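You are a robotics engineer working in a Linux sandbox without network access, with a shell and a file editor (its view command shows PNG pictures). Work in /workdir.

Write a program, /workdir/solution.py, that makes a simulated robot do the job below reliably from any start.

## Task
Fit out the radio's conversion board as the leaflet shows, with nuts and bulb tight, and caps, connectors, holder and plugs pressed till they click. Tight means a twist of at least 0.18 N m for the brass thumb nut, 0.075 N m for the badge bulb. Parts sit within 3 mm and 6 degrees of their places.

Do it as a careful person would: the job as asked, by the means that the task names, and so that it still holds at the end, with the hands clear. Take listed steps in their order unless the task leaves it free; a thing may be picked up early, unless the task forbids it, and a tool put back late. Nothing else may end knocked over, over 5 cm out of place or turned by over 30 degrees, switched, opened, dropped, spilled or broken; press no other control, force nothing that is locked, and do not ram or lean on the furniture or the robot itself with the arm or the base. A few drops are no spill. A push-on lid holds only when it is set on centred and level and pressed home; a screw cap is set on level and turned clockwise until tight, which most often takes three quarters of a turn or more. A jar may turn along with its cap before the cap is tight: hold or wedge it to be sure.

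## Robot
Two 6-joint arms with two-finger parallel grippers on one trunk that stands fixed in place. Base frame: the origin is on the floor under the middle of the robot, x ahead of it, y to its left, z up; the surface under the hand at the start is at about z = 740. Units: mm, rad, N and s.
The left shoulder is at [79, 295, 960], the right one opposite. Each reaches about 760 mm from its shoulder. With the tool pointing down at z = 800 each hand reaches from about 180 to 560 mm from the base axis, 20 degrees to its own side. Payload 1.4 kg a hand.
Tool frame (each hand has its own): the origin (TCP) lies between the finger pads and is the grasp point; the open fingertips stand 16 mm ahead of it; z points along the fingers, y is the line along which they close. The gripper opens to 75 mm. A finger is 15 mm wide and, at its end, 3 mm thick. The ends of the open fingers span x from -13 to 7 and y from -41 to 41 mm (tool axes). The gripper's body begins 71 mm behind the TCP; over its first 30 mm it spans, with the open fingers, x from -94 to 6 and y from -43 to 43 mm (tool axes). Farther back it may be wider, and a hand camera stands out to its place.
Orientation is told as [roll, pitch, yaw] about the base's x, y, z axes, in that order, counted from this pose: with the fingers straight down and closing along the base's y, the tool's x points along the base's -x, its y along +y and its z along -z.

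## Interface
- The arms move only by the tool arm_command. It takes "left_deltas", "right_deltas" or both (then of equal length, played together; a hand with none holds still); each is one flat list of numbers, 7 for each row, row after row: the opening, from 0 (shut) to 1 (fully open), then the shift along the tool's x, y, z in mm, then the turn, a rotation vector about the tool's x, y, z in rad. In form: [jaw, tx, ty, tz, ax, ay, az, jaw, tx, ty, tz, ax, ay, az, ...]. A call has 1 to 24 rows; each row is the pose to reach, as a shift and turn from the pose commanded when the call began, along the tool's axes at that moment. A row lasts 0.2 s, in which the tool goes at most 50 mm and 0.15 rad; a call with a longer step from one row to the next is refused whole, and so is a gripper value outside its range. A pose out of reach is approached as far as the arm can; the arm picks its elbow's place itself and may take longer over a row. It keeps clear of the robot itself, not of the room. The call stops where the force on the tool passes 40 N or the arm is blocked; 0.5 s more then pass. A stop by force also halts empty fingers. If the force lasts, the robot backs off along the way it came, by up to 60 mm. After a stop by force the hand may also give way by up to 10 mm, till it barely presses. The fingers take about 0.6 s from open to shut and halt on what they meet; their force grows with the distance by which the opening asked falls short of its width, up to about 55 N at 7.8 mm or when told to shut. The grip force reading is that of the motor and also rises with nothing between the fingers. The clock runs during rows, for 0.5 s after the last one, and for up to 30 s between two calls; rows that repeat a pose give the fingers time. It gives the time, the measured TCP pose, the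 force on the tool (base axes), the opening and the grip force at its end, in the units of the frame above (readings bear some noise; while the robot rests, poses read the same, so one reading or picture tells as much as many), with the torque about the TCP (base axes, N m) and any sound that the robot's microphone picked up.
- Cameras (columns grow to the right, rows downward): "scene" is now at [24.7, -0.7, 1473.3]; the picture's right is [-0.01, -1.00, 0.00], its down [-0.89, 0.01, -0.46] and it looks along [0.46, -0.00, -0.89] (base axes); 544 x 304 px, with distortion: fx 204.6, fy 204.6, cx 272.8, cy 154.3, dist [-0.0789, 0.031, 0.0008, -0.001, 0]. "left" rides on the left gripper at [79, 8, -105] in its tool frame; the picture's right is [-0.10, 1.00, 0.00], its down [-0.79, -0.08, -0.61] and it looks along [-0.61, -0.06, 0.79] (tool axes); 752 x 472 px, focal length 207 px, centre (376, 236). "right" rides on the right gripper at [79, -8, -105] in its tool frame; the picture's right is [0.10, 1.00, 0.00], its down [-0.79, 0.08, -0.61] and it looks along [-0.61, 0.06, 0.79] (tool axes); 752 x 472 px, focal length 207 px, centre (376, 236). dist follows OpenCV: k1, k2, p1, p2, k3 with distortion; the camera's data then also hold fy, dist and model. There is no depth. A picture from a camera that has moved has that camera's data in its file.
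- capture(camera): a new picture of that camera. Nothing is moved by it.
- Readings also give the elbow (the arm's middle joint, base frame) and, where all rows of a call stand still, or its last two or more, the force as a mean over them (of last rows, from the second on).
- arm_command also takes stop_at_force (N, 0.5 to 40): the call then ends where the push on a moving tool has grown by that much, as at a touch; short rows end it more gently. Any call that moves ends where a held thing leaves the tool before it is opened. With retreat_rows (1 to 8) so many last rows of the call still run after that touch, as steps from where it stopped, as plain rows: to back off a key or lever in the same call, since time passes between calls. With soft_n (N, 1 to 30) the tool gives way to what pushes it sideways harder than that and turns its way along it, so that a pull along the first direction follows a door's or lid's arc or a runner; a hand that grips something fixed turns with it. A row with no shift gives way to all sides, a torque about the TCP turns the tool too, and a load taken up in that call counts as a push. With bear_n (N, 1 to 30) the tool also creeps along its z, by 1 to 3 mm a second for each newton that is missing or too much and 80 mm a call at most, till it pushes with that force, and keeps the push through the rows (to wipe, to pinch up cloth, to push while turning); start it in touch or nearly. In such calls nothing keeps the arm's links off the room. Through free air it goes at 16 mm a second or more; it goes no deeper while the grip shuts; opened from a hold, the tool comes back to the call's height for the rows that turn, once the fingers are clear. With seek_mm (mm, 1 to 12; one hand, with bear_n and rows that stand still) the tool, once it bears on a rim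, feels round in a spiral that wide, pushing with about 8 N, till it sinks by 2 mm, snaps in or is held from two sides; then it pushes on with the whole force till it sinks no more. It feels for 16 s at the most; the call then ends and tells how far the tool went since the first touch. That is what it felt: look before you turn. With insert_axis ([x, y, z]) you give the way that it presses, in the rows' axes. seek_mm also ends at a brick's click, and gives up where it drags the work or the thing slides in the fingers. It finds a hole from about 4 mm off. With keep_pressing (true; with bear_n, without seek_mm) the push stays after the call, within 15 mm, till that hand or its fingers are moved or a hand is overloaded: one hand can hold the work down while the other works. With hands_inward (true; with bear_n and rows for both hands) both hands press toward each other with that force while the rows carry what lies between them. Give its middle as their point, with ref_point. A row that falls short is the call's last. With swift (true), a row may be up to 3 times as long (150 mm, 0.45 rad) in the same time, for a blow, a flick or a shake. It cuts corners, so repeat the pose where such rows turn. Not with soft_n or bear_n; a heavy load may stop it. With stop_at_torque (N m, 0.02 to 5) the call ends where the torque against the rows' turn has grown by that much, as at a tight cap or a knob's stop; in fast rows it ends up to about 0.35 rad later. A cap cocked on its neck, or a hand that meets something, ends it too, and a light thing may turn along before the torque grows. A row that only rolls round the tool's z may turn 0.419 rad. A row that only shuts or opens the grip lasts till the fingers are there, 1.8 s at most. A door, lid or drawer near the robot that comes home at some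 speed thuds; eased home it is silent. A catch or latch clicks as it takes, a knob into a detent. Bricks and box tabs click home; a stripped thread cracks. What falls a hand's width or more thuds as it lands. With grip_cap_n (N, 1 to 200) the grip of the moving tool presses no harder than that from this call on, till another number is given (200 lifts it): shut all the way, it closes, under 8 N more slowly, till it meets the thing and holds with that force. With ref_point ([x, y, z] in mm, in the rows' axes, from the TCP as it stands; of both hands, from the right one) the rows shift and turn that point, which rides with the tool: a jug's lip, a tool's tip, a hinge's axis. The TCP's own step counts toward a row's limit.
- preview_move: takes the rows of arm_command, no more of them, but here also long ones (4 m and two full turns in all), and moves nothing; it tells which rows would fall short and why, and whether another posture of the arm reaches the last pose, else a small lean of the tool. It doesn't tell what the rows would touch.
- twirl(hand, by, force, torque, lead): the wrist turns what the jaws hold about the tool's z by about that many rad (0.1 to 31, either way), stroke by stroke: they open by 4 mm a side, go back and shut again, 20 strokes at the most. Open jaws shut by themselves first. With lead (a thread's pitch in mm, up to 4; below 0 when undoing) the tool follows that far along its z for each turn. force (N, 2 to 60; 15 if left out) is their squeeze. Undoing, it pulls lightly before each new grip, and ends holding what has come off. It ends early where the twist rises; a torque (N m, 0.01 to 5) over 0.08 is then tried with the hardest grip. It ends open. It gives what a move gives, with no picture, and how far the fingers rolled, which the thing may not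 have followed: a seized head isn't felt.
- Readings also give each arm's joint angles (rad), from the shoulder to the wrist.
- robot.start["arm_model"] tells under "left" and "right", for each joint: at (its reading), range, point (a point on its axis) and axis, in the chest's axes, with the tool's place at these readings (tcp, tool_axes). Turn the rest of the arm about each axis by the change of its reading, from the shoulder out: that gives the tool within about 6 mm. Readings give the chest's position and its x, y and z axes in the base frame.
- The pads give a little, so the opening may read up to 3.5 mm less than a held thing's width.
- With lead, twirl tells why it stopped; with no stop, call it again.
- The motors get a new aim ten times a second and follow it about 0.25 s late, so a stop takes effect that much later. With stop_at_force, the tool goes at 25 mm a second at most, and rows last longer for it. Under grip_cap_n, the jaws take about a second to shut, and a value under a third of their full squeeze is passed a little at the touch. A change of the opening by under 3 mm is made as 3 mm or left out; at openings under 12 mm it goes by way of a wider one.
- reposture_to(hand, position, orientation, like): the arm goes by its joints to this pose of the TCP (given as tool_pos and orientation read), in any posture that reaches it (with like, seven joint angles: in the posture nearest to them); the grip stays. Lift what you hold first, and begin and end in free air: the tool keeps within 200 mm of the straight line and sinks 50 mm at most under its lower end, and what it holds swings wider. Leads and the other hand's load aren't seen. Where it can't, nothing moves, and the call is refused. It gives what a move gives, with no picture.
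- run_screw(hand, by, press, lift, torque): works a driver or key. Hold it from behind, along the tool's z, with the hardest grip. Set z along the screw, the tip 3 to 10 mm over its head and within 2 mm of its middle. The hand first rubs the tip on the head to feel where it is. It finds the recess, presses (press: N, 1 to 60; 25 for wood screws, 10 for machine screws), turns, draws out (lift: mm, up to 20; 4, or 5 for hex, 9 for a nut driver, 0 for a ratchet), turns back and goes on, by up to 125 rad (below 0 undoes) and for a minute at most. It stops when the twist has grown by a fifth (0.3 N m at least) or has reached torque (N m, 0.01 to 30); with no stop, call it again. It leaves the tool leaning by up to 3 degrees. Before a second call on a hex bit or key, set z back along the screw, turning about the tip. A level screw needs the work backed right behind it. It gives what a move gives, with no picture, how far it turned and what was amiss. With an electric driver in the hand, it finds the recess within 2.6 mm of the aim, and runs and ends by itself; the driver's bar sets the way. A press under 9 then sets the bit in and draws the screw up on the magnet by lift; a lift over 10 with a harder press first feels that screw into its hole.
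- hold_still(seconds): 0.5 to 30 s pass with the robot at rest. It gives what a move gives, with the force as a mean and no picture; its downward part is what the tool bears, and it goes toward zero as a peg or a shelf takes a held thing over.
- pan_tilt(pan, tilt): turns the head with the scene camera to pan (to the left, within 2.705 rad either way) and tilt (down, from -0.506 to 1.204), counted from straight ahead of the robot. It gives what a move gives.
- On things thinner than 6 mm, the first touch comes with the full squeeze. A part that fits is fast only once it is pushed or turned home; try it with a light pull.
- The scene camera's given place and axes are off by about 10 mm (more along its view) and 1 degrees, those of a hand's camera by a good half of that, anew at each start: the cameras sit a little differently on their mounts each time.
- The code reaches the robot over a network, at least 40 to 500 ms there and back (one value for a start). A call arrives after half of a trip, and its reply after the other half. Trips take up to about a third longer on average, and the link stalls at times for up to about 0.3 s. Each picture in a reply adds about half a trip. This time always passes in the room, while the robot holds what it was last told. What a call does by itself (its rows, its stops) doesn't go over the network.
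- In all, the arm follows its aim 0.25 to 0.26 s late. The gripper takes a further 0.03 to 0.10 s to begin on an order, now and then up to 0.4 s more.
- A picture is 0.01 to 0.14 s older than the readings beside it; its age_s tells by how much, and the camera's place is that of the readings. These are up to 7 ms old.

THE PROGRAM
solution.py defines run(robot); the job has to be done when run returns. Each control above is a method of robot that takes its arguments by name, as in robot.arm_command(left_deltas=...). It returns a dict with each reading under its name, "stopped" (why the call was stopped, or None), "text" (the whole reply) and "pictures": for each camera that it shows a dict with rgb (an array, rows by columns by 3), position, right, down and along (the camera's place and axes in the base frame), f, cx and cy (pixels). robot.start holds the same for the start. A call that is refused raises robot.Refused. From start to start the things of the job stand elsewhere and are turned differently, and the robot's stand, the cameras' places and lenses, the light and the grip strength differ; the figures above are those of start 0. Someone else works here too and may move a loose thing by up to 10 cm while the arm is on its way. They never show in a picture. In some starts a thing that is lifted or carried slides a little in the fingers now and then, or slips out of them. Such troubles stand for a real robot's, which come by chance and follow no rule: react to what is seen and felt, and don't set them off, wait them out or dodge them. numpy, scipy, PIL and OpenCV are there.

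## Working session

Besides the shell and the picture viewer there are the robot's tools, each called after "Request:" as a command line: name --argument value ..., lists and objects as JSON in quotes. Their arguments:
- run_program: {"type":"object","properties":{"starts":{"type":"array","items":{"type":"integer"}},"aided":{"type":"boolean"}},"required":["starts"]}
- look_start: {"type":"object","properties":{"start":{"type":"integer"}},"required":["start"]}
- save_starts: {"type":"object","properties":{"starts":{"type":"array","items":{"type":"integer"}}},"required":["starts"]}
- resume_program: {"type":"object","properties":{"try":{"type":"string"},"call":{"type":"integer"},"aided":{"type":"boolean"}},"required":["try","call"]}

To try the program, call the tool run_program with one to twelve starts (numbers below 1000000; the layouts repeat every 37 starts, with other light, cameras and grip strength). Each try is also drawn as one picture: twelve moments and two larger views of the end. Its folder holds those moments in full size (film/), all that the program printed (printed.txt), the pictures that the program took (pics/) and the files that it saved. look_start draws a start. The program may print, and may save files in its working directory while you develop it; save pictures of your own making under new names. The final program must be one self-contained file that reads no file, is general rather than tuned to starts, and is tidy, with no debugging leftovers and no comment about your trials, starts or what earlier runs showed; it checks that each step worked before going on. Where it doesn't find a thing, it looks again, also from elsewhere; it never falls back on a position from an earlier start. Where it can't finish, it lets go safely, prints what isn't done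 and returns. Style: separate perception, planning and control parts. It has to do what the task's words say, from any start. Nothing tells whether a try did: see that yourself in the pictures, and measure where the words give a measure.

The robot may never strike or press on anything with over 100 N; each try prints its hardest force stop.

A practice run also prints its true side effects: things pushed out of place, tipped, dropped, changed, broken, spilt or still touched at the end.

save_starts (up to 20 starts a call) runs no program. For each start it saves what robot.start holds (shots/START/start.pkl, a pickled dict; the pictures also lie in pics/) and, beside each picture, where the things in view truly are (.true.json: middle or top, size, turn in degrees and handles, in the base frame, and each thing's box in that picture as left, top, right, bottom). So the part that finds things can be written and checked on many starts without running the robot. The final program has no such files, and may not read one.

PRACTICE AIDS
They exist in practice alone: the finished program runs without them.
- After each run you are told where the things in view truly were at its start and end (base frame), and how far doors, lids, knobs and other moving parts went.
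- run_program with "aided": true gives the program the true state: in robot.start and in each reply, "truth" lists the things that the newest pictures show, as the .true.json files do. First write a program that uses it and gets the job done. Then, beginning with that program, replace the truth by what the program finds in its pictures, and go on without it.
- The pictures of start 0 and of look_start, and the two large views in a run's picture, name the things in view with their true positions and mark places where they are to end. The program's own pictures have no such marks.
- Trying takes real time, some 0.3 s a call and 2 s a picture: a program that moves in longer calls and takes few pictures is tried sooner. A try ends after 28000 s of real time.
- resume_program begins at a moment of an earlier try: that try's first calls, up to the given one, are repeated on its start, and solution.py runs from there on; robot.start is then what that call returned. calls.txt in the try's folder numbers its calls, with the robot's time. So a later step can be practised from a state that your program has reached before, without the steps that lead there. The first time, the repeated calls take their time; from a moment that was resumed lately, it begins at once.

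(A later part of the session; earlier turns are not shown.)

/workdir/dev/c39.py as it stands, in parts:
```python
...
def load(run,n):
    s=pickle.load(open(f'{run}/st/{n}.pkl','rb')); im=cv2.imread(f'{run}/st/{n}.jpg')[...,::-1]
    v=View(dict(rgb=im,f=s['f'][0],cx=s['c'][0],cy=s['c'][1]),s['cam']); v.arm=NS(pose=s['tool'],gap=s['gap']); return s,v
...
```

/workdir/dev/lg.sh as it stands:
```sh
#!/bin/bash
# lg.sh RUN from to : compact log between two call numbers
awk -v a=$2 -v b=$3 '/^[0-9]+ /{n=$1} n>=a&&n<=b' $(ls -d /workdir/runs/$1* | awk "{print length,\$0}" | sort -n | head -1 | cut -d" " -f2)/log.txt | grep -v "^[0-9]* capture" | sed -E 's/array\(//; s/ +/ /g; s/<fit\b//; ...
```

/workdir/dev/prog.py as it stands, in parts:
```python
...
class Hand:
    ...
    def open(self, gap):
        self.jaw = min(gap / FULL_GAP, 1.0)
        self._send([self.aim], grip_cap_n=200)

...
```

View /workdir/v/a.png

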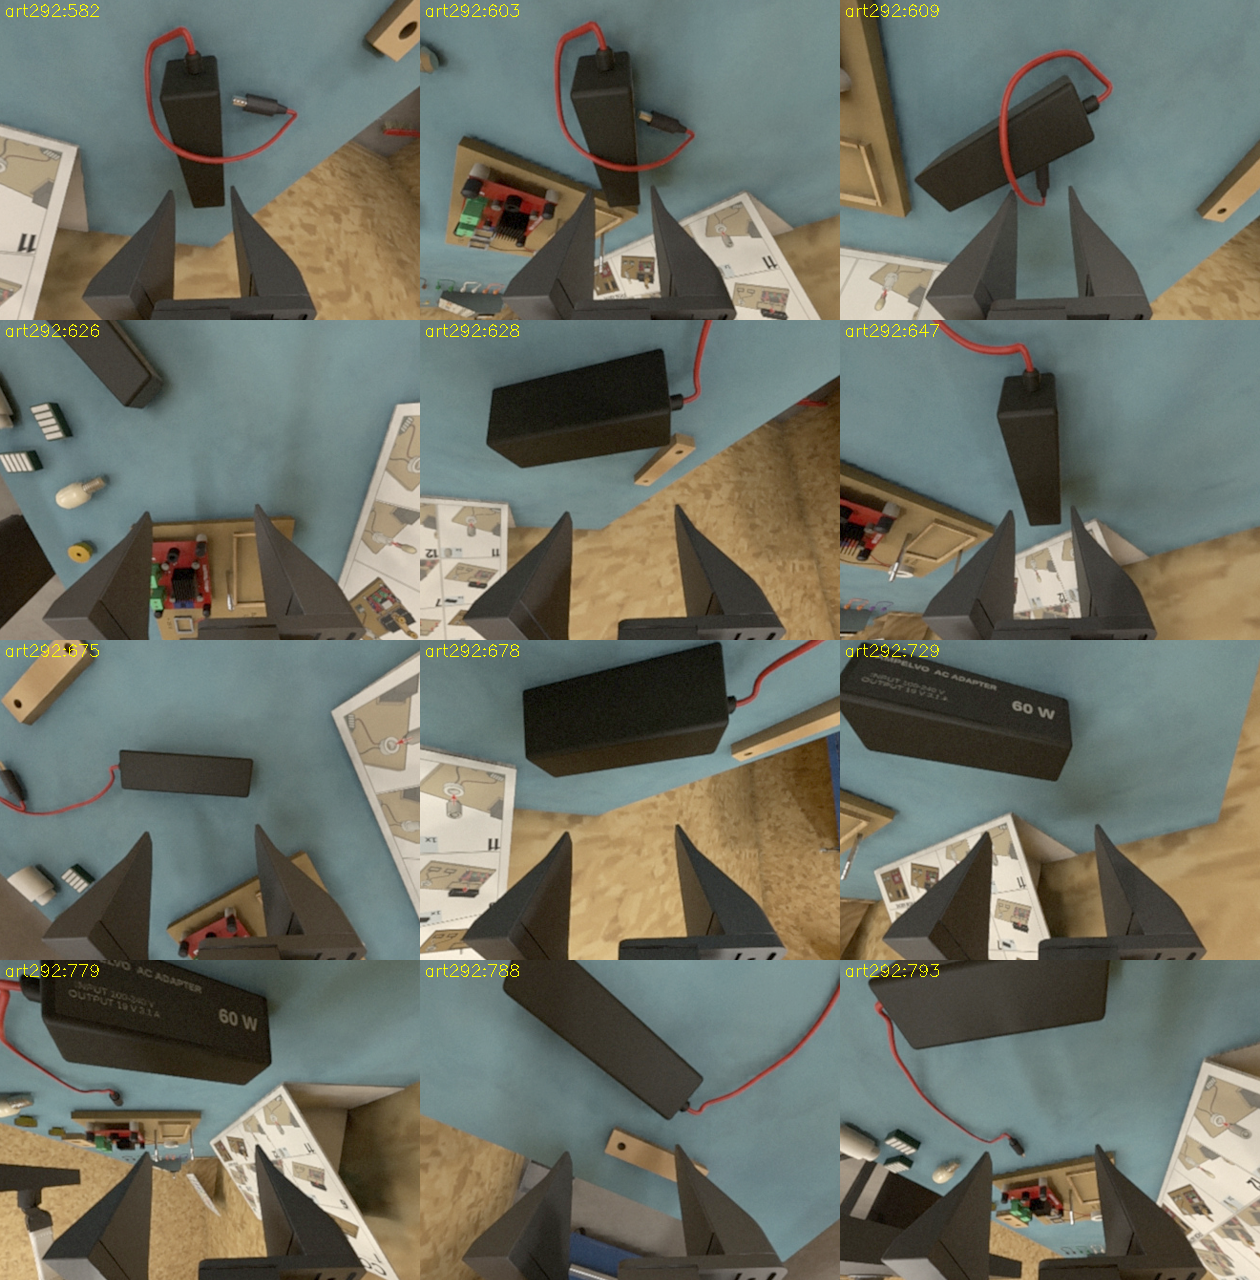

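```bash
cd /workdir/dev; cat sw.py; echo ----; cat cz.py; cat ../src/c_belief.py | sed -n 1,125p
```

```text
"""sw.py RUN:n:span ... : plain + overlay panels"""
from sv import *
ps=[]
for a in sys.argv[1:]:
    r,n,span=a.split(':'); p=panel(r,n,float(span),440); ps.append(p)
cv2.imwrite('/workdir/v/a.png',grid(ps,3))
----
"""cz.py RUN n[,x0,y0,w] ... : plain crops (n snaps to the next capture; a-b gives a range)"""
from sv import *
import os
if os.path.exists('/workdir/v/a.png'): os.remove('/workdir/v/a.png')
r=sys.argv[1]; ps=[]; d=min(glob.glob(f'/workdir/runs/{r}*'),key=len)
ns=sorted(int(f[:-4]) for f in os.listdir(d+'/st') if f.endswith('pkl'))
for a in sys.argv[2:]:
    n,*b=a.split(',')
    for n in ([k for k in ns if int(n.split('-')[0])<=k<=int(n.split('-')[1])] if '-' in n else [next(k for k in ns if k>=int(n))]):
        s,im,v=load(r,n); x0,y0,w=map(int,b) if b else (140,0,470)
        c=cv2.resize(gam(im,.6)[y0:y0+w,x0:x0+w],(380,380),interpolation=cv2.INTER_CUBIC); cv2.putText(c,str(n),(4,16),0,.55,(255,255,255),1); ps.append(c)
cv2.imwrite('/workdir/v/a.png',grid(ps[:12],3))
# ======================================================================================
# Perception: what is believed
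# ======================================================================================

class Belief:
    """The joint uncertainty of arms and things. Each member keeps its own best guess."""

    def __init__(self):
        self.cov, self.members = np.zeros((0, 0)), []

    def admit(self, member, spread):
        n = len(self.cov)
        self.cov = np.pad(self.cov, (0, len(spread)))
        self.cov[n:, n:] = np.diag(np.square(spread))
        self.members.append(member)
        return slice(n, len(self.cov))

    def spread(self, A):
        return A @ self.cov @ A.T

    def update(self, A, H, g, noise):
        """Takes in normal equations H z = g on z = A x + noise, x being the errors."""
        gain = self.cov @ A.T @ inv(np.eye(len(A)) + H @ (self.spread(A) + noise))
        correction = gain @ g
        self.cov = self.cov - gain @ H @ A @ self.cov
        self.cov = (self.cov + self.cov.T) / 2
        for member in self.members:
            member.nudge(correction[member.slot])

    def replace(self, slot, A, noise):
        """The errors in a slot become A x + noise."""
        rows = A @ self.cov
        own = rows @ A.T + noise
        self.cov[slot], self.cov[:, slot] = rows, rows.T
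        self.cov[slot, slot] = own

    def selector(self, slot):
        return np.eye(len(self.cov))[slot]


class Arm:
    """Where a tool and its camera truly are, given what the motors read."""
    OFFSET, BASE, MOUNT, PLAY, LOCAL, JITTER = (slice(0, 6), slice(6, 12), slice(12, 18),
                                                slice(18, 20), slice(20, 26), slice(26, 29))
    BACKLASH = 0.12 * DEG       # of the first joint, to either side
    FLEX = 0.2                  # mm / N by which a loaded tool gives way, unseen by the motors
    PASSING = np.r_[np.array([0.17, 0.09, 0.08, 0.12, 0.12, 0.12]) * DEG, 0.35, 0.35, 0.3]
    SPREAD = np.r_[np.array([1.1, 0.8, 0.8, 2.5, 2.0, 3.0]) * DEG, 5, 5, 3, 0.3 * DEG, 0.4 * DEG,
                   0.3 * DEG, [4] * 3, [0.4 * DEG] * 3, [0.08 * DEG] * 2, PASSING]

    def __init__(self, belief, name, start):
        self.belief, self.name, self.side = belief, name, 1 if name == "left" else -1
        self.slot = belief.admit(self, self.SPREAD)
        self.errors = np.zeros(len(self.SPREAD))
        self.errors[[1, 9, 10, 18, 19]] = np.array([0.7, 0.22 * self.side, -0.6, 0.06, 0.06]) * DEG  # sag
        self.told_mount = inv(self.told_pose(start)) @ camera_pose(start["pictures"][name])
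        self.q = solve_joints(self.side, self.told_pose(start))[0]
        self.gap, self.slack = start[name + "_finger_gap"], 0.0

    def told_pose(self, reply):
        R = Rotation.from_euler("xyz", reply[self.name + "_orientation"]).as_matrix()
        return pose(R @ FINGERS_DOWN, reply[self.name + "_tool_pos"])

    def moved_to(self, told, force):
        """Takes the readings after a move; the errors that belong to one posture fade."""
        q = solve_joints(self.side, told)[0]
        keep = np.r_[[0.985 * np.exp(-norm((q - self.q) * (2, 2, 2, 1, 1, 1)) / 1.4)] * 6, 0, 0, 0]
        flex = np.r_[np.zeros(8), self.FLEX * max(force[2] - 4, 0)]
        passing = slice(self.slot.start + self.LOCAL.start, self.slot.stop)
        self.belief.replace(passing, keep[:, None] * self.belief.selector(passing),
                            np.diag((1 - keep ** 2) * self.PASSING ** 2 + (0.6 * flex) ** 2))
        self.errors[self.LOCAL.start:] = keep * self.errors[self.LOCAL.start:] + flex
        self.slack = np.clip(self.slack - (q[0] - self.q[0]), -self.BACKLASH, self.BACKLASH)
        self.q = q

    def nudge(self, by):
        self.errors += by

    @property
    def base(self):
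        return twist(self.errors[self.BASE], shoulder(self.side))

    def _hang(self, q):
        """The side to which the gripper's weight takes up the play of the wrist's joints."""
        tool, points, axes = chain(self.side, q + self.errors[self.OFFSET])
        return np.tanh((np.cross(apply(tool, (-39, 0, -96)) - points[3:5], -UP) * axes[3:5]).sum(1) / 6)

    def _true_joints(self, q):
        slack = np.clip(self.slack - (q[0] - self.q[0]), -self.BACKLASH, self.BACKLASH)
        play = np.r_[slack, 0, 0, self._hang(q) * self.errors[self.PLAY], 0]
        return q + self.errors[self.OFFSET] + self.errors[self.LOCAL] + play

    def pose_at(self, q):
        return shifted(self.base @ chain(self.side, self._true_joints(q))[0], self.errors[self.JITTER])

    @property
    def pose(self):
        return self.pose_at(self.q)

    @property
    def mount(self):
        return self.told_mount @ twist(self.errors[self.MOUNT])

    def reach(self, M):
        """Readings that put the tool at the poses M, and the room left to the joints' ends."""
        q, bend = solve_joints(self.side, inv(self.base) @ M)
        q = q - self.errors[self.OFFSET]
        room = np.minimum(q - JOINT_LOW, JOINT_HIGH - q).min(-1)
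        return q, np.minimum(room, (bend - self.errors[2] - 0.25) / 3)

    def within_reach(self, M):
        """M, or the pose next to it on the same level that the arm can take."""
        inward = unit((shoulder(self.side) - M[:3, 3]) * (1, 1, 0))
        poses = shifted(M, np.outer((0, 10, 20, 35, 50, 70, -15, -30, -60), inward))
        return poses[np.minimum(self.reach(poses)[1], 0.01).argmax()]

    def joints_for(self, M):
        q = self.reach(M)[0]
        return q - (self._true_joints(q) - q - self.errors[self.OFFSET])

    def jacobian(self, camera=False):
        """The world twist of the tool, or of its camera, for each error of the belief."""
        _, points, axes = chain(self.side, self._true_joints(self.q))
        joints = adjoint(self.base) @ np.c_[np.cross(points, axes), axes].T
        mount = adjoint(self.pose @ self.mount) * camera
```

```bash
cd /workdir/dev; python sw.py 052_start292:626:700 052_start292:628:700 052_start292:675:700 052_start292:678:700 052_start292:729:700 052_start292:779:700; python - <<'E'
import pickle,numpy as np
np.set_printoptions(precision=2,suppress=True)
for n in (675,678,680,682,684,686):
    try: s=pickle.load(open(f'/workdir/runs/052_start292/st/{n}.pkl','rb'))
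    except Exception as e: continue
    for k,M,h in s['things']:
        if k=='power supply': print(n,M[:3].ravel())
E
cd ..; dev/lg.sh 052_start292 673 690 150
```

```text
675 [  0.77   0.     0.64 519.88  -0.64  -0.     0.77 274.33   0.    -1.
  -0.   761.  ]
678 [  0.77  -0.    -0.64 540.54  -0.64   0.    -0.77 298.97   0.     1.
   0.   760.95]
682 [  0.79  -0.01   0.62 506.51  -0.62  -0.01   0.79 278.54  -0.    -1.
  -0.01 761.29]
 fit plug 41 0.26 10 [4. -8.7 1.3 -0.2 -0.1 3.6]
674 1129s l travel<_look_at<observe 10 [504.8 244.8 835.3] F [-1.6 1.2 -0.5]  gap 75.0 0.0
 fit board 202 0.80 2 [0.9 1.7 -0.1 -0. 0. 0.2]
676 1133s l travel<_look_at<observe 13 [494.1 289.9 834.7] F [4.8 -2.4 -0.5]  gap 75.0 0.1
677 1137s l travel<_look_at<observe 13 [530.9 302.2 839.6] F [-3.1 0.8 -1.4]  gap 75.0 0.1
 fit power supply 342 0.23 9 [-7.8 0.5 0.4 -0.1 0.7 1.8]
 TROUBLE the power supply does not lie as it seemed
679 1138s l open<recover<do 1 [531.1 302.2 840. ] F [-1.01 -0.39 -1.41]  gap 75.0 0.1
680 1140s l glide<recover<do 1 [531.4 300.4 840. ] F [-2.9 1.1 -1. ]  gap 75.0 0.1
681 1144s l travel<_look_at<observe 16 [497. 348.1 823.8] F [0.8 0.3 0.4]  gap 75.0 0.1
 LEG power supply [512. 294. 761.] left yaw -38 tilt 20 -> yaw 52 tilt 20 [591. 354. 761.] width 32.1
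683 1148s l travel<pick<carry 12 [489. 306. 823.1] F [-1.3 -1.1 -1.5]  gap 46.1 0.0
684 1151s l travel<pick<carry 11 [525.1 289.5 815.5] F [-0.6 0.9 2. ]  gap 46.1 0.1
 fit board 739 0.85 2 [-0.5 -0.5 -1.1 -0. 0. 0.1]
 fit power supply 330 0.83 7 [0. 0.2 -1.3 -0.2 -0.6 0.2]
686 1153s l glide<pick<carry 3 [524.4 290.1 800.5] F [-0.3 0.7 2.2]  gap 46.1 0.1
687 1155s l glide<pick<carry 3 [524.3 290.8 784.4] F [-0.1 -0.3 1.7]  gap 46.1 0.0
 fit board 528 0.84 0 [-0.2 -0.3 -0.1 0. -0. 0. ]
 fit power supply 344 0.73 1 [0.3 -0.2 -0.1 0.2 0.1 -0. ]
689 1156s l close<pick<carry 2 [524.3 290.6 784.5] F [-0.85 -0.18 1.41]  gap 31.7 55.0
690 1158s l glide<rise<pick 3 [521.6 292.1 804.4] F [0.7 -0.7 -4.8]  gap 31.7 55.4
```

View /workdir/v/a.png

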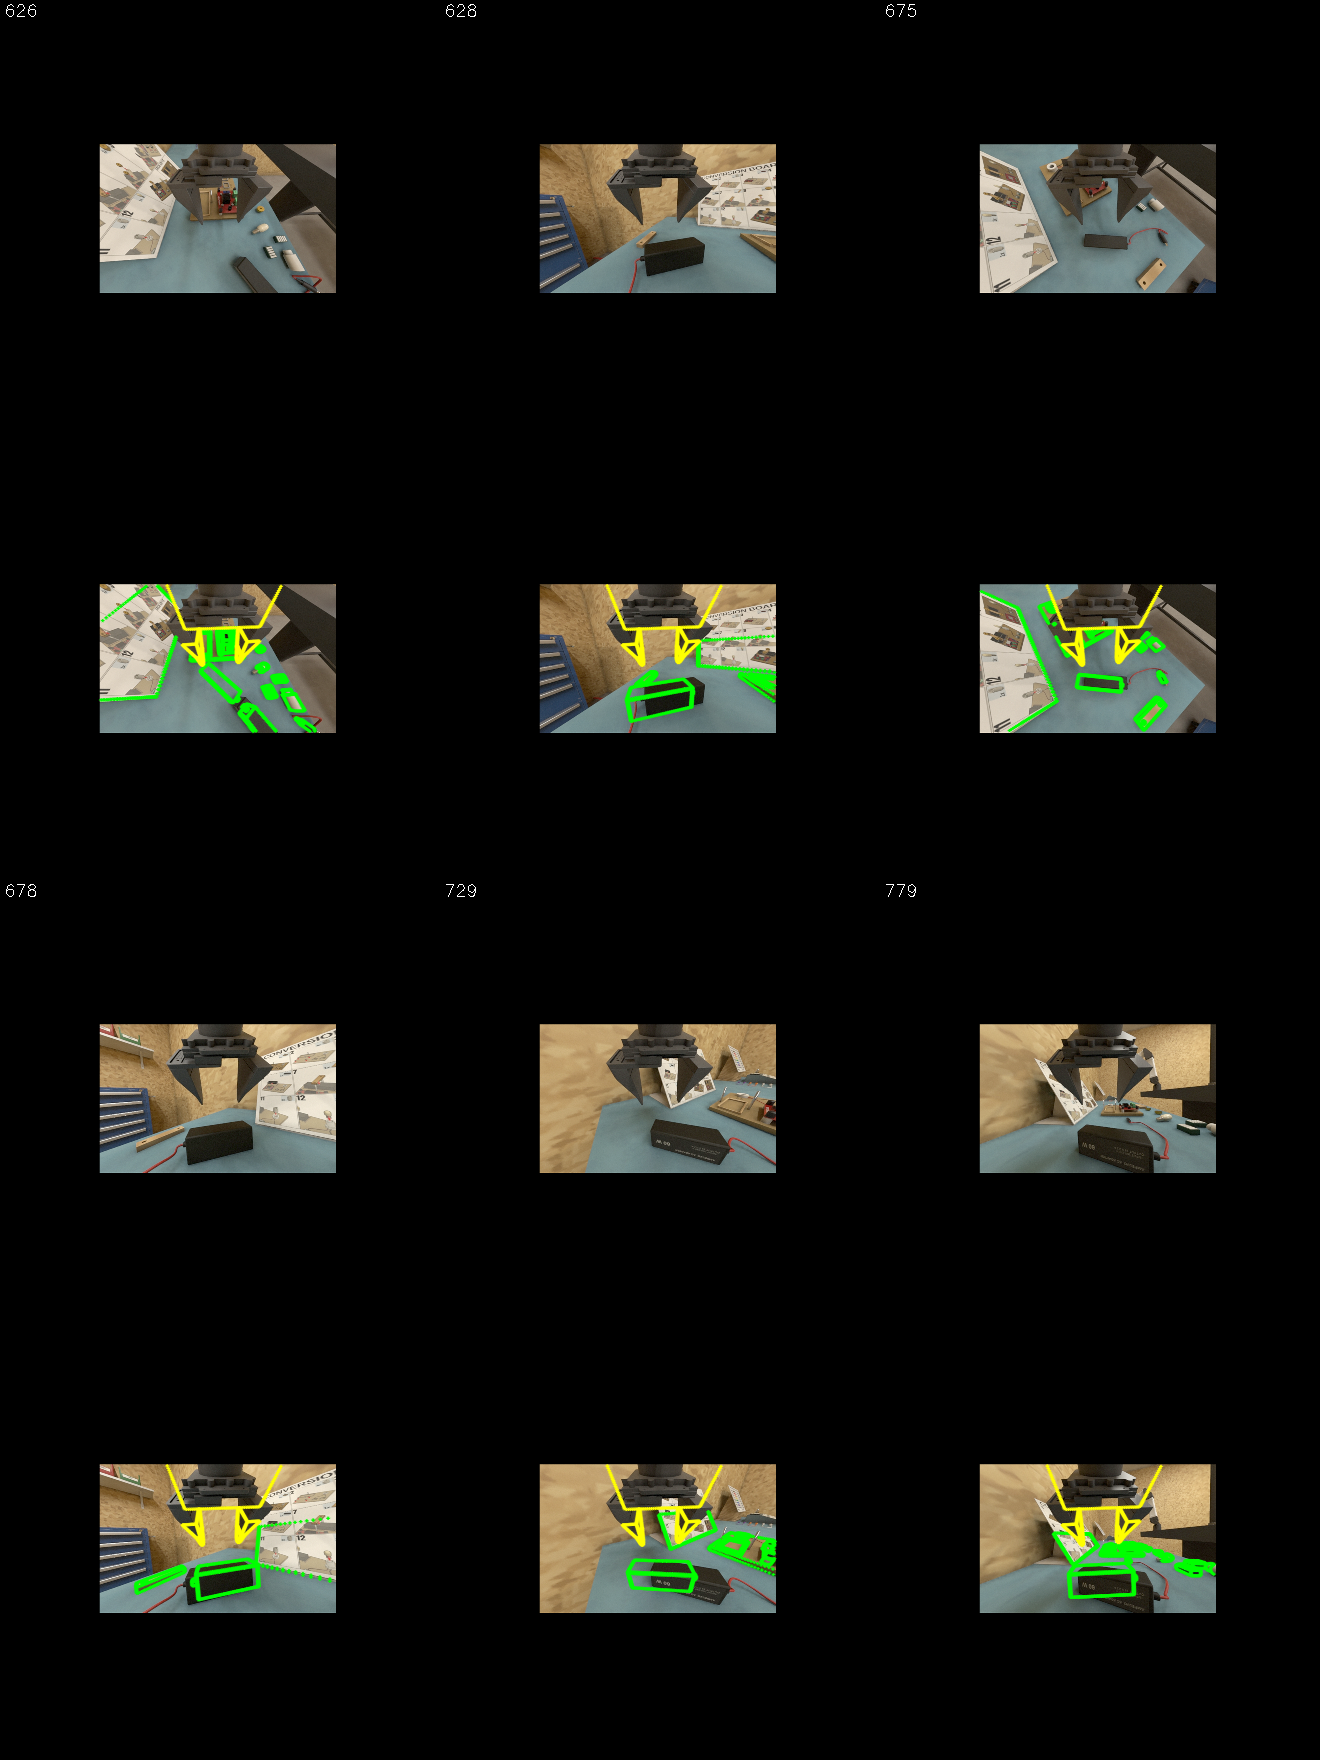

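```bash
cd /workdir; sed -n 135,211p src/c_belief.py; dev/lg.sh 052_start267 935 1048 120 | grep -E "LEG|seen|MISSED|TROUBLE|SLID|press|heard" | head -40; echo; dev/lg.sh 052_start264 1398 1460 150 | grep -v "fit board" | grep -E "LEG|TROUBLE|stopped|fit lamp|close" | head -40
```

```text
        self.belief, self.kind = belief, kind
        self.slot = belief.admit(self, np.ones(6))
        self.parent, self.local, self.known = None, np.eye(4), False
        self.grain = np.inf     # the size of a pixel in the picture in which it was recognised
        self.inspected = False  # whether that was a close look from above

    def nudge(self, by):
        self.local = self.local @ twist(by)

    @property
    def pose(self):
        return self.parent.pose @ self.local if self.parent else self.local

    @property
    def middle(self):
        return apply(self.pose, self.kind.middle)

    @property
    def body(self):
        return self.kind.solids, self.pose

    @property
    def loose(self):
        return self.known and self.parent is None and self.kind in LOOSE_KINDS

    @property
    def held(self):
        return isinstance(self.parent, Arm)

    def rides_on(self, other):
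        return self.parent is other or isinstance(self.parent, Thing) and self.parent.rides_on(other)

    def jacobian(self):
        own = adjoint(self.pose) @ self.belief.selector(self.slot)
        return own + self.parent.jacobian() if self.parent else own

    def doubt(self, against, point):
        """The covariance of a point that rides on the thing, as seen from another thing."""
        return self.belief.spread((adjoint(pose(p=-point)) @ (self.jacobian() - against.jacobian()))[:3])

    def _own_noise(self, spread, axes):
        A = adjoint(pose(self.pose[:3, :3].T @ axes, self.kind.middle))
        return A @ np.diag(np.square(spread)) @ A.T

    def put(self, M, spread, parent=None):
        """Starts afresh at M; spread is about the middle, in the room's axes."""
        self.parent, self.known = parent, True
        self.local = inv(parent.pose) @ M if parent else M
        self.belief.replace(self.slot, 0 * self.belief.selector(self.slot),
                            self._own_noise(spread, np.eye(3)))

    def forget(self):
        self.hand_to(None)
        self.known = False

    def loosen(self, spread, axes=np.eye(3)):
        self.belief.cov[self.slot, self.slot] += self._own_noise(spread, axes)

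    def hand_to(self, parent):
        """Changes the parent and keeps all that is known about the pose."""
        M, A = self.pose, self.jacobian() - (parent.jacobian() if parent else 0)
        self.belief.replace(self.slot, adjoint(inv(M)) @ A, 0)
        self.parent, self.local = parent, inv(parent.pose) @ M if parent else M

    def constrain(self, M, spread, axes=np.eye(3), against=None):
        """Takes it as measured that the thing is at M, which rides on `against`."""
        frame = pose(axes, self.middle)
        A = adjoint(inv(frame)) @ (self.jacobian() - (against.jacobian() if against else 0))
        H = np.diag(1 / np.square(spread))
        self.belief.update(A, H, H @ untwist(inv(frame) @ M @ inv(self.pose) @ frame), 0)


def camera_pose(picture):
    u, _, v = np.linalg.svd(np.array([picture["right"], picture["down"], picture["along"]]).T)
    return pose(u @ v, picture["position"])


 LEG lamp holder [491. -245. 753.] right yaw 92 tilt 50 -> yaw -95 tilt -40 final lean -0.00 width 26
 SLID
 seen [-0.4 1.3 28.1 -0.2 -0.6 -0. ] slid [8.8 6. 12.2] sd [0.2 0.3] 
 seen [-1.4 0.9 16. -0.1 -0.3 0. ] slid [8.9 6. 12.3] sd [0.2 0.2] 
958 1790s r press 4 [588.5 -43.5 807.9] F [2.15 -0.39 6.44]  gap 24.8 55.2
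959 1792s r press 4 [587.6 -44.3 806. ] F [4.27 -0.38 11.27]  gap 24.8 56.1
960 1794s r press 4 [586.8 -44.3 804.1] F [-1.47 -1.47 14.49]  gap 24.8 56.6
961 1796s r press 4 [586.2 -45.1 802.5] F [1.3 -0.36 18.75]  gap 24.8 55.8
962 1797s r press 4 [584.9 -45.1 799.6] F [1.95 -0.18 21.6 ]  gap 24.8 56.4
963 1799s r press 4 [584.1 -46.1 797.4] F [1.27 0.2 25.39]  gap 24.8 55.9
964 1800s r press 4 [582.6 -46.5 793.3] F [4.76 1.01 25.31]  gap 24.8 56.1
965 1802s r press 4 [582.3 -46.9 790.9] F [3.16 1.05 28.73]  gap 24.8 56.2
966 1805s r press 9 [589.4 -43.3 807.2] F [-6.1 -2.5 6.9]  gap 24.8 55.8
 seen [-2.1 0.3 8.5 1.4 -1.4 -0. ] slid [9. 6. 12.3] sd [0.2 0.2] 
 MISSED [1.71 -1.41] next [0. 0.]
 seen [1. 2.2 14.6 0.3 -0.2 0. ] slid [9. 5.9 12.4] sd [0.2 0.2] 
973 1815s r press 4 [589.2 -41.7 807.3] F [-3.43 -0.71 5.6 ]  gap 24.8 55.8
974 1816s r press 4 [587.4 -42. 805.8] F [5.27 0.38 10.68]  gap 24.8 56.1
975 1818s r press 4 [586.9 -42.4 804.3] F [4.57 0.87 14.31]  gap 24.8 55.8
976 1820s r press 4 [586.5 -42.6 802.5] F [1.29 -0.32 17.75]  gap 24.8 55.6
977 1821s r press 4 [584.7 -43.9 799.8] F [2.64 0.64 21.24]  gap 24.8 55.2
978 1823s r press 4 [584. -44.1 798. ] F [1.79 0.65 24.99]  gap 24.8 55.8
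979 1825s r press 4 [582.3 -44.9 792.6] F [1.97 0.91 25.13]  gap 24.8 56.4
980 1826s r press 4 [581.9 -45.5 790.6] F [7.52 2.22 29.9 ]  gap 24.8 55.8
981 1829s r press 9 [588.3 -41.3 807.3] F [3.8 -1.2 6.9]  gap 24.8 55.8
 seen [0.1 0.9 8.7 0.8 -1.6 0. ] slid [9.1 5.9 12.4] sd [0.2 0.2] 
 MISSED [0.55 0.89] next [-0.5 0. ]
 seen [-0.9 0.9 14.4 0. -0. -0. ] slid [9.1 5.9 12.5] sd [0.2 0.2] 
987 1837s r press 4 [588.3 -41.8 807.2] F [1.46 -0.32 7.61]  gap 24.8 56.6
988 1839s r press 4 [587. -42.8 805.3] F [-1.03 -0.04 10.53]  gap 24.8 56.3
989 1840s r press 4 [585.9 -42.6 803.8] F [1. -0.63 15.31]  gap 24.8 55.7
990 1842s r press 4 [584.7 -43.3 801.6] F [2.11 -0.16 19.1 ]  gap 24.8 56.0
991 1844s r press 4 [583.8 -43.7 799.4] F [0.26 -0.55 21.59]  gap 24.8 56.2
992 1845s r press 4 [583.7 -44. 797.9] F [2.8 0.62 25.34]  gap 24.8 55.6
993 1847s r press 4 [581.7 -44.6 792.9] F [5.23 1.6 25.86]  gap 24.8 55.7
994 1848s r press 4 [581.6 -46.2 790.6] F [3.38 1.49 29.45]  gap 24.8 56.2
995 1851s r press 9 [588. -41.9 807.2] F [5.8 -1.8 6.7]  gap 24.8 55.8
 seen [-0.5 1.1 8.6 0.9 -1.9 0. ] slid [9.2 5.8 12.5] sd [0.2 0.2] 
 MISSED [-1.01 -0.79] next [-0.5 0.5]
 seen [0.9 3.3 12.6 0.5 -0.1 0. ] slid [9.2 5.8 12.5] sd [0.2 0.2] 

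 LEG lamp holder [337. -5. 753.] right yaw 50 tilt 10 askew 75.0 lean -0.00 axis [0. -0.75 0.67]
 fit lamp holder 117 0.55 1 [0.1 0.2 0.3 -0. 0.1 -0.2]
 fit lamp holder 117 0.53 0 [0.1 0.2 0.3 -0. 0. -0.2]
 fit lamp holder 126 0.55 0 [-0.2 -0.4 0.3 -0. 0.1 0. ]
1409 2228s r close<pick<fetch 2 [322.1 -19.1 758.1] F [1.34 2.1 2.05]  gap 38.5 56.9
1410 2229s r glide<rise<pick 3 [321.8 -19.7 779.5] F [0. -0.2 -2.5]  gap 0.0 43.5 stopped in row 3 (right hand): the held thing left the tool; the com
 TROUBLE move stopped: stopped in row 3 (right hand): the held thing left the tool; the commanded pose is now the measured one
 fit lamp holder 98 1.00 27 [-3.3 -3.9 9.9 -0.2 0.2 -0. ]
 fit lamp holder 44 0.77 19 [-2.2 -2.1 7.7 1. -1. -0. ]
 fit lamp holder 98 0.34 25 [3.6 -1.3 -1.4 -0. -3.5 0. ]
 fit lamp holder 98 0.34 25 [3.6 -1.3 -1.4 -0. -3.5 0. ]
 fit lamp holder 45 0.76 18 [-2.6 2.9 3.1 -1.3 -1.2 0. ]
 TROUBLE the lamp holder is not in its place
 LEG lamp holder [534. -89. 781.] right yaw 136 tilt -15 -> yaw 136 tilt -15 final lean -0.00 width 26
 fit lamp holder 101 0.23 10 [-6. -0.4 1.3 -3.1 3.4 -0.2]
 fit lamp holder 78 0.34 8 [4.8 2. -3.3 4.5 3.4 0.4]
 fit lamp holder 79 0.32 3 [4.4 2.5 -4.2 5.5 4. 0.1]
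 TROUBLE the lamp holder is not where it was
 fit lamp holder 62 1.00 17 [-1. 3.5 9.2 -1.5 -0.3 0. ]
 fit lamp holder 49 0.72 19 [-0.5 2.5 7.9 -1.1 -0.2 0. ]
 fit lamp holder 113 0.11 3 [0.6 0.6 3.1 -0.1 0.5 0. ]
 fit lamp holder 113 0.11 3 [0.6 0.6 3.1 -0.1 0.5 0. ]
 fit lamp holder 117 0.11 10 [-0. -2.8 2.8 -0. 0.7 0. ]
 fit lamp holder 117 0.11 10 [-0. -2.8 2.8 -0. 0.7 0. ]
 TROUBLE the lamp holder is not in its place
 LEG lamp holder [536. -90. 784.] right yaw 31 tilt 20 -> yaw 31 tilt 20 final lean -0.00 width 26
 fit lamp holder 105 0.11 5 [0.7 -4.6 -1.1 0.1 -0.1 -0. ]
 fit lamp holder 98 0.14 10 [1.3 -8.3 1. 3.7 5.2 -0.7]
 fit lamp holder 100 0.13 4 [4.4 -5.6 1.9 4.8 0.6 -0.1]
 TROUBLE the lamp holder is not where it was
 fit lamp holder 113 0.14 35 [-5.6 -1. -3.1 -0.6 -1.8 -0.1]
 LEG lamp holder [362. 15. 753.] right yaw 53 tilt 50 -> yaw -89 tilt -40 final lean -0.00 width 26
 fit lamp holder 103 0.74 0 [-0.1 -0.4 0.1 0.2 -0.1 -0.2]
 fit lamp holder 26 0.50 0 [0.3 0.4 -0.1 0.1 -0.1 0. ]
1455 2294s r close<pick<fetch 2 [350.1 -2.7 751.5] F [-2.12 -2.4 4.76]  gap 24.7 56.6
 fit lamp holder 103 0.70 1 [0.2 0.3 -0.5 -0.8 0.6 0. ]
 fit lamp holder 59 0.60 0 [0. -0. -0.2 -0. 0.1 -0. ]
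 fit lamp holder 59 0.60 0 [0.1 -0. -0.2 -0.1 0.1 -0. ]
 fit lamp holder 85 0.68 0 [0. -0.6 -0. -1.5 0. -0. ]
```

```bash
cd /workdir; dev/lg.sh 052_start264 1410 1434 130 | grep -v "fit board"; grep -E "^14[12][0-9] capture" runs/052_start264/log.txt | cut -c1-90; sed -n 1,135p src/d_vision.py | grep -n "def " 
```

```text
1410 2229s r glide<rise<pick 3 [321.8 -19.7 779.5] F [0. -0.2 -2.5]  gap 0.0 43.5 stopped in row 3 (right hand): the held thing le
 TROUBLE move stopped: stopped in row 3 (right hand): the held thing left the tool; the commanded pose is now the measured one
1411 2230s r open<recover<do 1 [321.1 -19.8 779.3] F [1.62 1.87 -0.73]  gap 20.0 0.0
1412 2231s r glide<recover<do 4 [320.2 -20.8 804. ] F [0.5 -0.6 -2.7]  gap 20.0 0.1
1413 2236s r travel<_look_at<observe 22 [526.9 -157. 826.6] F [6.3 0.3 -1.1]  gap 74.9 0.2
 fit lamp holder 98 1.00 27 [-3.3 -3.9 9.9 -0.2 0.2 -0. ]
 fit lamp holder 44 0.77 19 [-2.2 -2.1 7.7 1. -1. -0. ]
1416 2238s r travel<_look_at<observe 3 [524.3 -181.6 802. ] F [-3. 0.1 1.5]  gap 74.9 0.1
 fit lamp holder 98 0.34 25 [3.6 -1.3 -1.4 -0. -3.5 0. ]
 fit lamp holder 98 0.34 25 [3.6 -1.3 -1.4 -0. -3.5 0. ]
1418 2240s r travel<_look_at<observe 3 [526.2 -145.3 809.3] F [-4.8 -0.8 -0.3]  gap 74.9 0.1
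 fit lamp holder 45 0.76 18 [-2.6 2.9 3.1 -1.3 -1.2 0. ]
 TROUBLE the lamp holder is not in its place
1420 2241s r open<recover<do 1 [526.2 -145.3 809.3] F [-4.54 -0.5 0.56]  gap 74.9 0.1
1421 2242s r glide<recover<do 1 [527. -144. 809.5] F [-0.3 -0.6 0.6]  gap 74.9 0.0
 LEG lamp holder [534. -89. 781.] right yaw 136 tilt -15 -> yaw 136 tilt -15 final lean -0.00 width 26
1422 2246s r travel<pick<fetch 18 [470.5 -148.8 848.4] F [6.4 2.4 0.1]  gap 40.0 0.0
1423 2251s r travel<pick<fetch 18 [523.6 -106. 820.4] F [-0.3 0.6 2. ]  gap 40.0 0.0
 fit lamp holder 101 0.23 10 [-6. -0.4 1.3 -3.1 3.4 -0.2]
 fit lamp holder 78 0.34 8 [4.8 2. -3.3 4.5 3.4 0.4]
 fit lamp holder 79 0.32 3 [4.4 2.5 -4.2 5.5 4. 0.1]
 TROUBLE the lamp holder is not where it was
1425 2252s r open<recover<do 1 [522.7 -107.2 818.3] F [1.76 1.09 0.12]  gap 47.1 0.1
1426 2253s r glide<recover<do 1 [522. -108.6 816.5] F [2.5 1.4 0.2]  gap 47.1 0.1
1427 2255s r travel<_look_at<observe 5 [453.1 -66.4 845.3] F [5.9 3.2 -0.6]  gap 74.9 0.1
 fit lamp holder 62 1.00 17 [-1. 3.5 9.2 -1.5 -0.3 0. ]
 fit lamp holder 49 0.72 19 [-0.5 2.5 7.9 -1.1 -0.2 0. ]
1430 2259s r travel<_look_at<observe 13 [528.8 -92.9 833.4] F [-6.6 -2.7 0.2]  gap 74.9 0.0
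 fit lamp holder 113 0.11 3 [0.6 0.6 3.1 -0.1 0.5 0. ]
 fit lamp holder 113 0.11 3 [0.6 0.6 3.1 -0.1 0.5 0. ]
1432 2263s r travel<_look_at<observe 17 [554.6 -122.7 845. ] F [-8.2 -4.5 0.5]  gap 74.9 0.1
 fit lamp holder 117 0.11 10 [-0. -2.8 2.8 -0. 0.7 0. ]
 fit lamp holder 117 0.11 10 [-0. -2.8 2.8 -0. 0.7 0. ]
 TROUBLE the lamp holder is not in its place
1434 2264s r open<recover<do 1 [554.9 -123.1 845.4] F [0.28 -0.33 0.33]  gap 74.9 0.1
1414 capture {'camera': 'right'} _look_at<observe<reclaim
1415 capture {'camera': 'right'} views_of<confirm<fit
1417 capture {'camera': 'right'} _look_at<observe<views_of
1419 capture {'camera': 'right'} _look_at<observe<views_of
1424 capture {'camera': 'right'} pick<fetch<fit
1428 capture {'camera': 'right'} _look_at<observe<reclaim
1429 capture {'camera': 'right'} views_of<confirm<fit
5:def log_colour(rgb):
12:    def __init__(self, picture, camera):
25:    def eye(self):
28:    def project(self, points):
36:    def rays(self, uv):
40:    def on_level(self, uv, z):
44:    def shows(self, uv, margin=4):
47:    def sample(self, uv):
51:    def pixel_size(self, point):
55:def cast(eye, rays, bodies):
81:    def __init__(self, view, bodies, reach, leniency=0.0):
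100:    def _visible_points(self, bodies):
115:    def _across(uv, normal, half):
118:    def _match(self, expected, tangent):
129:    def peaks(self, near, width):
```

```bash
cd /workdir; awk '/^def visible_edges|^class Fit|^def fit_model|^def edge_|^def outline/{p=1} p' src/d_vision.py | head -5; grep -n "^def \|^class " src/d_vision.py
```

```text
class Fit:
    """The outcome of fitting a model to a picture, as a twist from where it was expected."""
    move: np.ndarray
    H: np.ndarray
    g: np.ndarray
5:def log_colour(rgb):
9:class View:
55:def cast(eye, rays, bodies):
74:class Edges:
169:class Fit:
179:def search_reach(view, centre, size, spread):
185:def fit_model(view, moving, fixed, centre, spread, reach, move=np.zeros(6), leniency=0.0):
207:def picture_noise(view, thing):
216:def plan_view(view, z, cell=4.0):
223:def find_outline(view, z, evidence, template, yaws):
238:def brown(r, g, b):
243:def rough_move(view, M, spread):
263:def find_board(view):
275:def find_leaflet(view):
287:def mismatch(log, colour):
297:def unlike_mat(log):
301:def silhouette(view, bodies, grow):
315:def blind_spot(view):
321:def blobs(mask):
331:def half_of(blob):
337:def guess_poses(view, kind, blob, hidden, floor):
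367:def shading_error(view, thing_body, others, points):
```

```bash
cd /workdir; sed -n 74,214p src/d_vision.py; cd dev; python sw.py 052_start264:1414:260 052_start264:1428:260 052_start264:1419:260
```

```text
class Edges:
    """Points on the visible edges of bodies[0], and how well the picture matches the
    expected change of colour across each at shifts of up to `reach` pixels. Shadows upset
    the colours: a change of the right shape but another colour counts by `leniency`."""
    HALF = 7
    TAPER = np.hanning(2 * HALF + 3)[2:-2] ** 0.5

    def __init__(self, view, bodies, reach, leniency=0.0):
        self.view, self.leniency, self.count = view, leniency, 0
        points, along = self._visible_points(bodies)
        if not len(points):
            return
        uv = view.project(points)
        tangent = unit(view.project(points + 0.1 * along) - uv)
        normal = tangent[:, ::-1] * (1, -1)
        rays = view.rays(self._across(uv, normal, self.HALF))
        colours = cast(view.eye, rays.reshape(-1, 3), bodies)[1].reshape(rays.shape)
        expected = np.diff(log_colour(ndimage.gaussian_filter1d(colours, 1.3, 1, mode="nearest")),
                           axis=1) * self.TAPER[:, None]
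        plain = norm(expected[:, self.HALF - 2:self.HALF + 1], axis=(1, 2)) > 0.045
        self.points, self.uv, self.normal = points[plain], uv[plain], normal[plain]
        self.contrast = norm(expected[plain], axis=(1, 2))
        self.count, self.shifts = len(self.uv), np.arange(-int(2 * reach), int(2 * reach) + 1) / 2
        if self.count:
            self._match(expected[plain], tangent[plain])

    def _visible_points(self, bodies):
        view, (solids, M) = self.view, bodies[0]
        eye = apply(inv(M), view.eye)
        dots = [d for s in solids if s.sharp
                for d in s.outline(eye, 2.8 * view.pixel_size(apply(M, s.middle)))]
        if not dots:
            return [], []
        points = apply(M, np.vstack([d[0] for d in dots]))
        along = np.vstack([d[1] for d in dots]) @ M[:3, :3].T
        sight = points - view.eye
        seen = view.shows(view.project(points))
        seen[seen] = cast(view.eye, unit(sight[seen]), bodies)[0] > norm(sight[seen], axis=1) - 0.7
        return points[seen], along[seen]

    @staticmethod
    def _across(uv, normal, half):
        return uv[:, None] + (np.arange(-half, half)[:, None] + 0.5) / 2 * normal[:, None]

    def _match(self, expected, tangent):
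        line = self._across(self.uv, self.normal, self.HALF + len(self.shifts) // 2)
        seen = np.diff(sum(self.view.sample(line + a * tangent[:, None]) for a in (-1, 0, 1)) / 3, axis=1)
        windows = np.lib.stride_tricks.sliding_window_view(seen, 2 * self.HALF - 1, axis=1)
        size = self.contrast[:, None]
        shape = np.linalg.svd(expected, full_matrices=False)[0][:, :, 0] * self.TAPER
        self.response = np.maximum(np.einsum("nsck,nkc->ns", windows, expected * self.TAPER[:, None]) / size,
                                   self.leniency * norm(np.einsum("nsck,nk->nsc", windows, shape), axis=2))
        energy = np.einsum("nsck,nsck,k->ns", windows, windows, self.TAPER ** 2)
        self.likeness = self.response / np.sqrt(energy + ((0.25 - 0.15 * self.leniency) * size) ** 2 + 0.03 ** 2)

    def peaks(self, near, width):
        """For each point the best match close to the shift `near`: its shift and quality."""
        r, rows = self.response, np.arange(self.count)
        quality = np.zeros_like(r)
        quality[:, 1:-1] = self.likeness[:, 1:-1] ** 2 * (r[:, 1:-1] >= np.maximum(r[:, :-2], r[:, 2:]))
        k = (quality * np.exp(-0.5 * ((self.shifts - near[:, None]) / width) ** 2)).argmax(1)
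        k = k.clip(1, len(self.shifts) - 2)
        a, b, c = (r[rows, k + i] for i in (-1, 0, 1))
        return (self.shifts[k] + 0.25 * np.clip((a - c) / np.minimum(a - 2 * b + c, -1e-6), -1, 1),
                quality[rows, k])

    def best_shift(self):
        """The shifts of all points under the best slide and turn of the whole outline."""
        reach = self.shifts[-1]
        step = max(reach / 12, 0.75)
        votes = ndimage.gaussian_filter1d(self.likeness ** 3, 1.6 * step, axis=1)
        line = np.arange(-reach, reach + 0.1, step)
        slides = np.stack(np.meshgrid(line, line), -1).reshape(-1, 2) @ self.normal.T
        arm = self.uv - self.uv.mean(0)
        turn = arm[:, 0] * self.normal[:, 1] - arm[:, 1] * self.normal[:, 0]
        trials = np.vstack([slides + turn * a * min(2 * step / (abs(turn).max() + 1), 0.1)
                            for a in (0, -1, 1, -2, 2, -3, 3)])
        k = np.clip(np.round(2 * (trials + reach)).astype(int), 0, len(self.shifts) - 1)
        return trials[votes[np.arange(self.count), k].sum(1).argmax()]

    def share(self, good):
        """The share of good points; faint ones count less, the direction that has the fewest more."""
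        plain = np.minimum(self.contrast, 0.35)
        weights = plain[:, None] * ((self.normal @ rot("z", np.arange(12) * 15 * DEG)[:, :2, 0].T) ** 2 + 1e-3)
        return (good @ plain / plain.sum() + (good @ weights / weights.sum(0)).min()) / 2

    def jacobian(self, centre):
        """Shift of each point in pixels for a twist of the body about `centre`."""
        R = self.view.camera[:3, :3]
        p = (self.points - self.view.eye) @ R
        pull = np.c_[self.normal, -(self.normal * p[:, :2]).sum(1) / p[:, 2]] * self.view.f[0] / p[:, 2:]
        return np.c_[pull @ R.T, np.cross(self.points - centre, pull @ R.T)]


@dataclass
class Fit:
    """The outcome of fitting a model to a picture, as a twist from where it was expected."""
    move: np.ndarray
    H: np.ndarray
    g: np.ndarray
    count: int
    share: float        # of the edge points that were found
    surprise: float     # the squared size of the move, in spreads


def search_reach(view, centre, size, spread):
    """How many pixels the edges of a body of that size may lie from where they are expected."""
    doubt = np.sqrt(np.trace(spread[:3, :3]) / 2 + np.trace(spread[3:, 3:]) * size ** 2 / 4)
    return max(2.5 * doubt / view.pixel_size(centre), 2.5)


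def fit_model(view, moving, fixed, centre, spread, reach, move=np.zeros(6), leniency=0.0):
    """Fits moving[0] under the prior `spread` of its twist; the other bodies only hide it."""
    prior = inv(spread)
    for rounds_left in range(6, -1, -1):
        step = twist(move, centre)
        edges = Edges(view, [(s, step @ M) for s, M in moving] + fixed, reach, leniency)
        if edges.count < 8:
            return None
        J, before = edges.jacobian(apply(step, centre)), move
        shift = edges.best_shift() if reach > 4.5 else np.zeros(edges.count)
        for width in np.geomspace(reach / 2.2, max(reach / 12, 0.5), 8):
            found, quality = edges.peaks(shift, 1.5 * width)
            weight = quality / (1 + ((found - shift) / width) ** 2) ** 2 / 0.5 ** 2
            H, g = J.T @ (J * weight[:, None]), J.T @ (weight * (found + J @ before))
            move = np.linalg.solve(H + prior, g)
            shift = J @ (move - before)
        good = (quality > 0.35) & (abs(found - shift) < 0.9)
        if not rounds_left or reach <= 2.5 and (abs(shift).max() < 0.7 or good.mean() < 0.25):
            return Fit(move, H, g, edges.count, edges.share(good), move @ prior @ move)
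        reach = max(reach / 2.5, 2.5)


def picture_noise(view, thing):
    """What a fit cannot tell for flaws of model and picture: a twist about the middle."""
    pixel, sight = view.pixel_size(thing.middle), thing.middle - view.eye
    angle = 0.3 * pixel / thing.kind.radius
    noise = np.diag([(0.15 * pixel) ** 2] * 3 + [angle ** 2] * 3)
    noise[:3, :3] += np.outer(sight, sight) * (angle * (3 if thing.held else 1)) ** 2
    return noise
```

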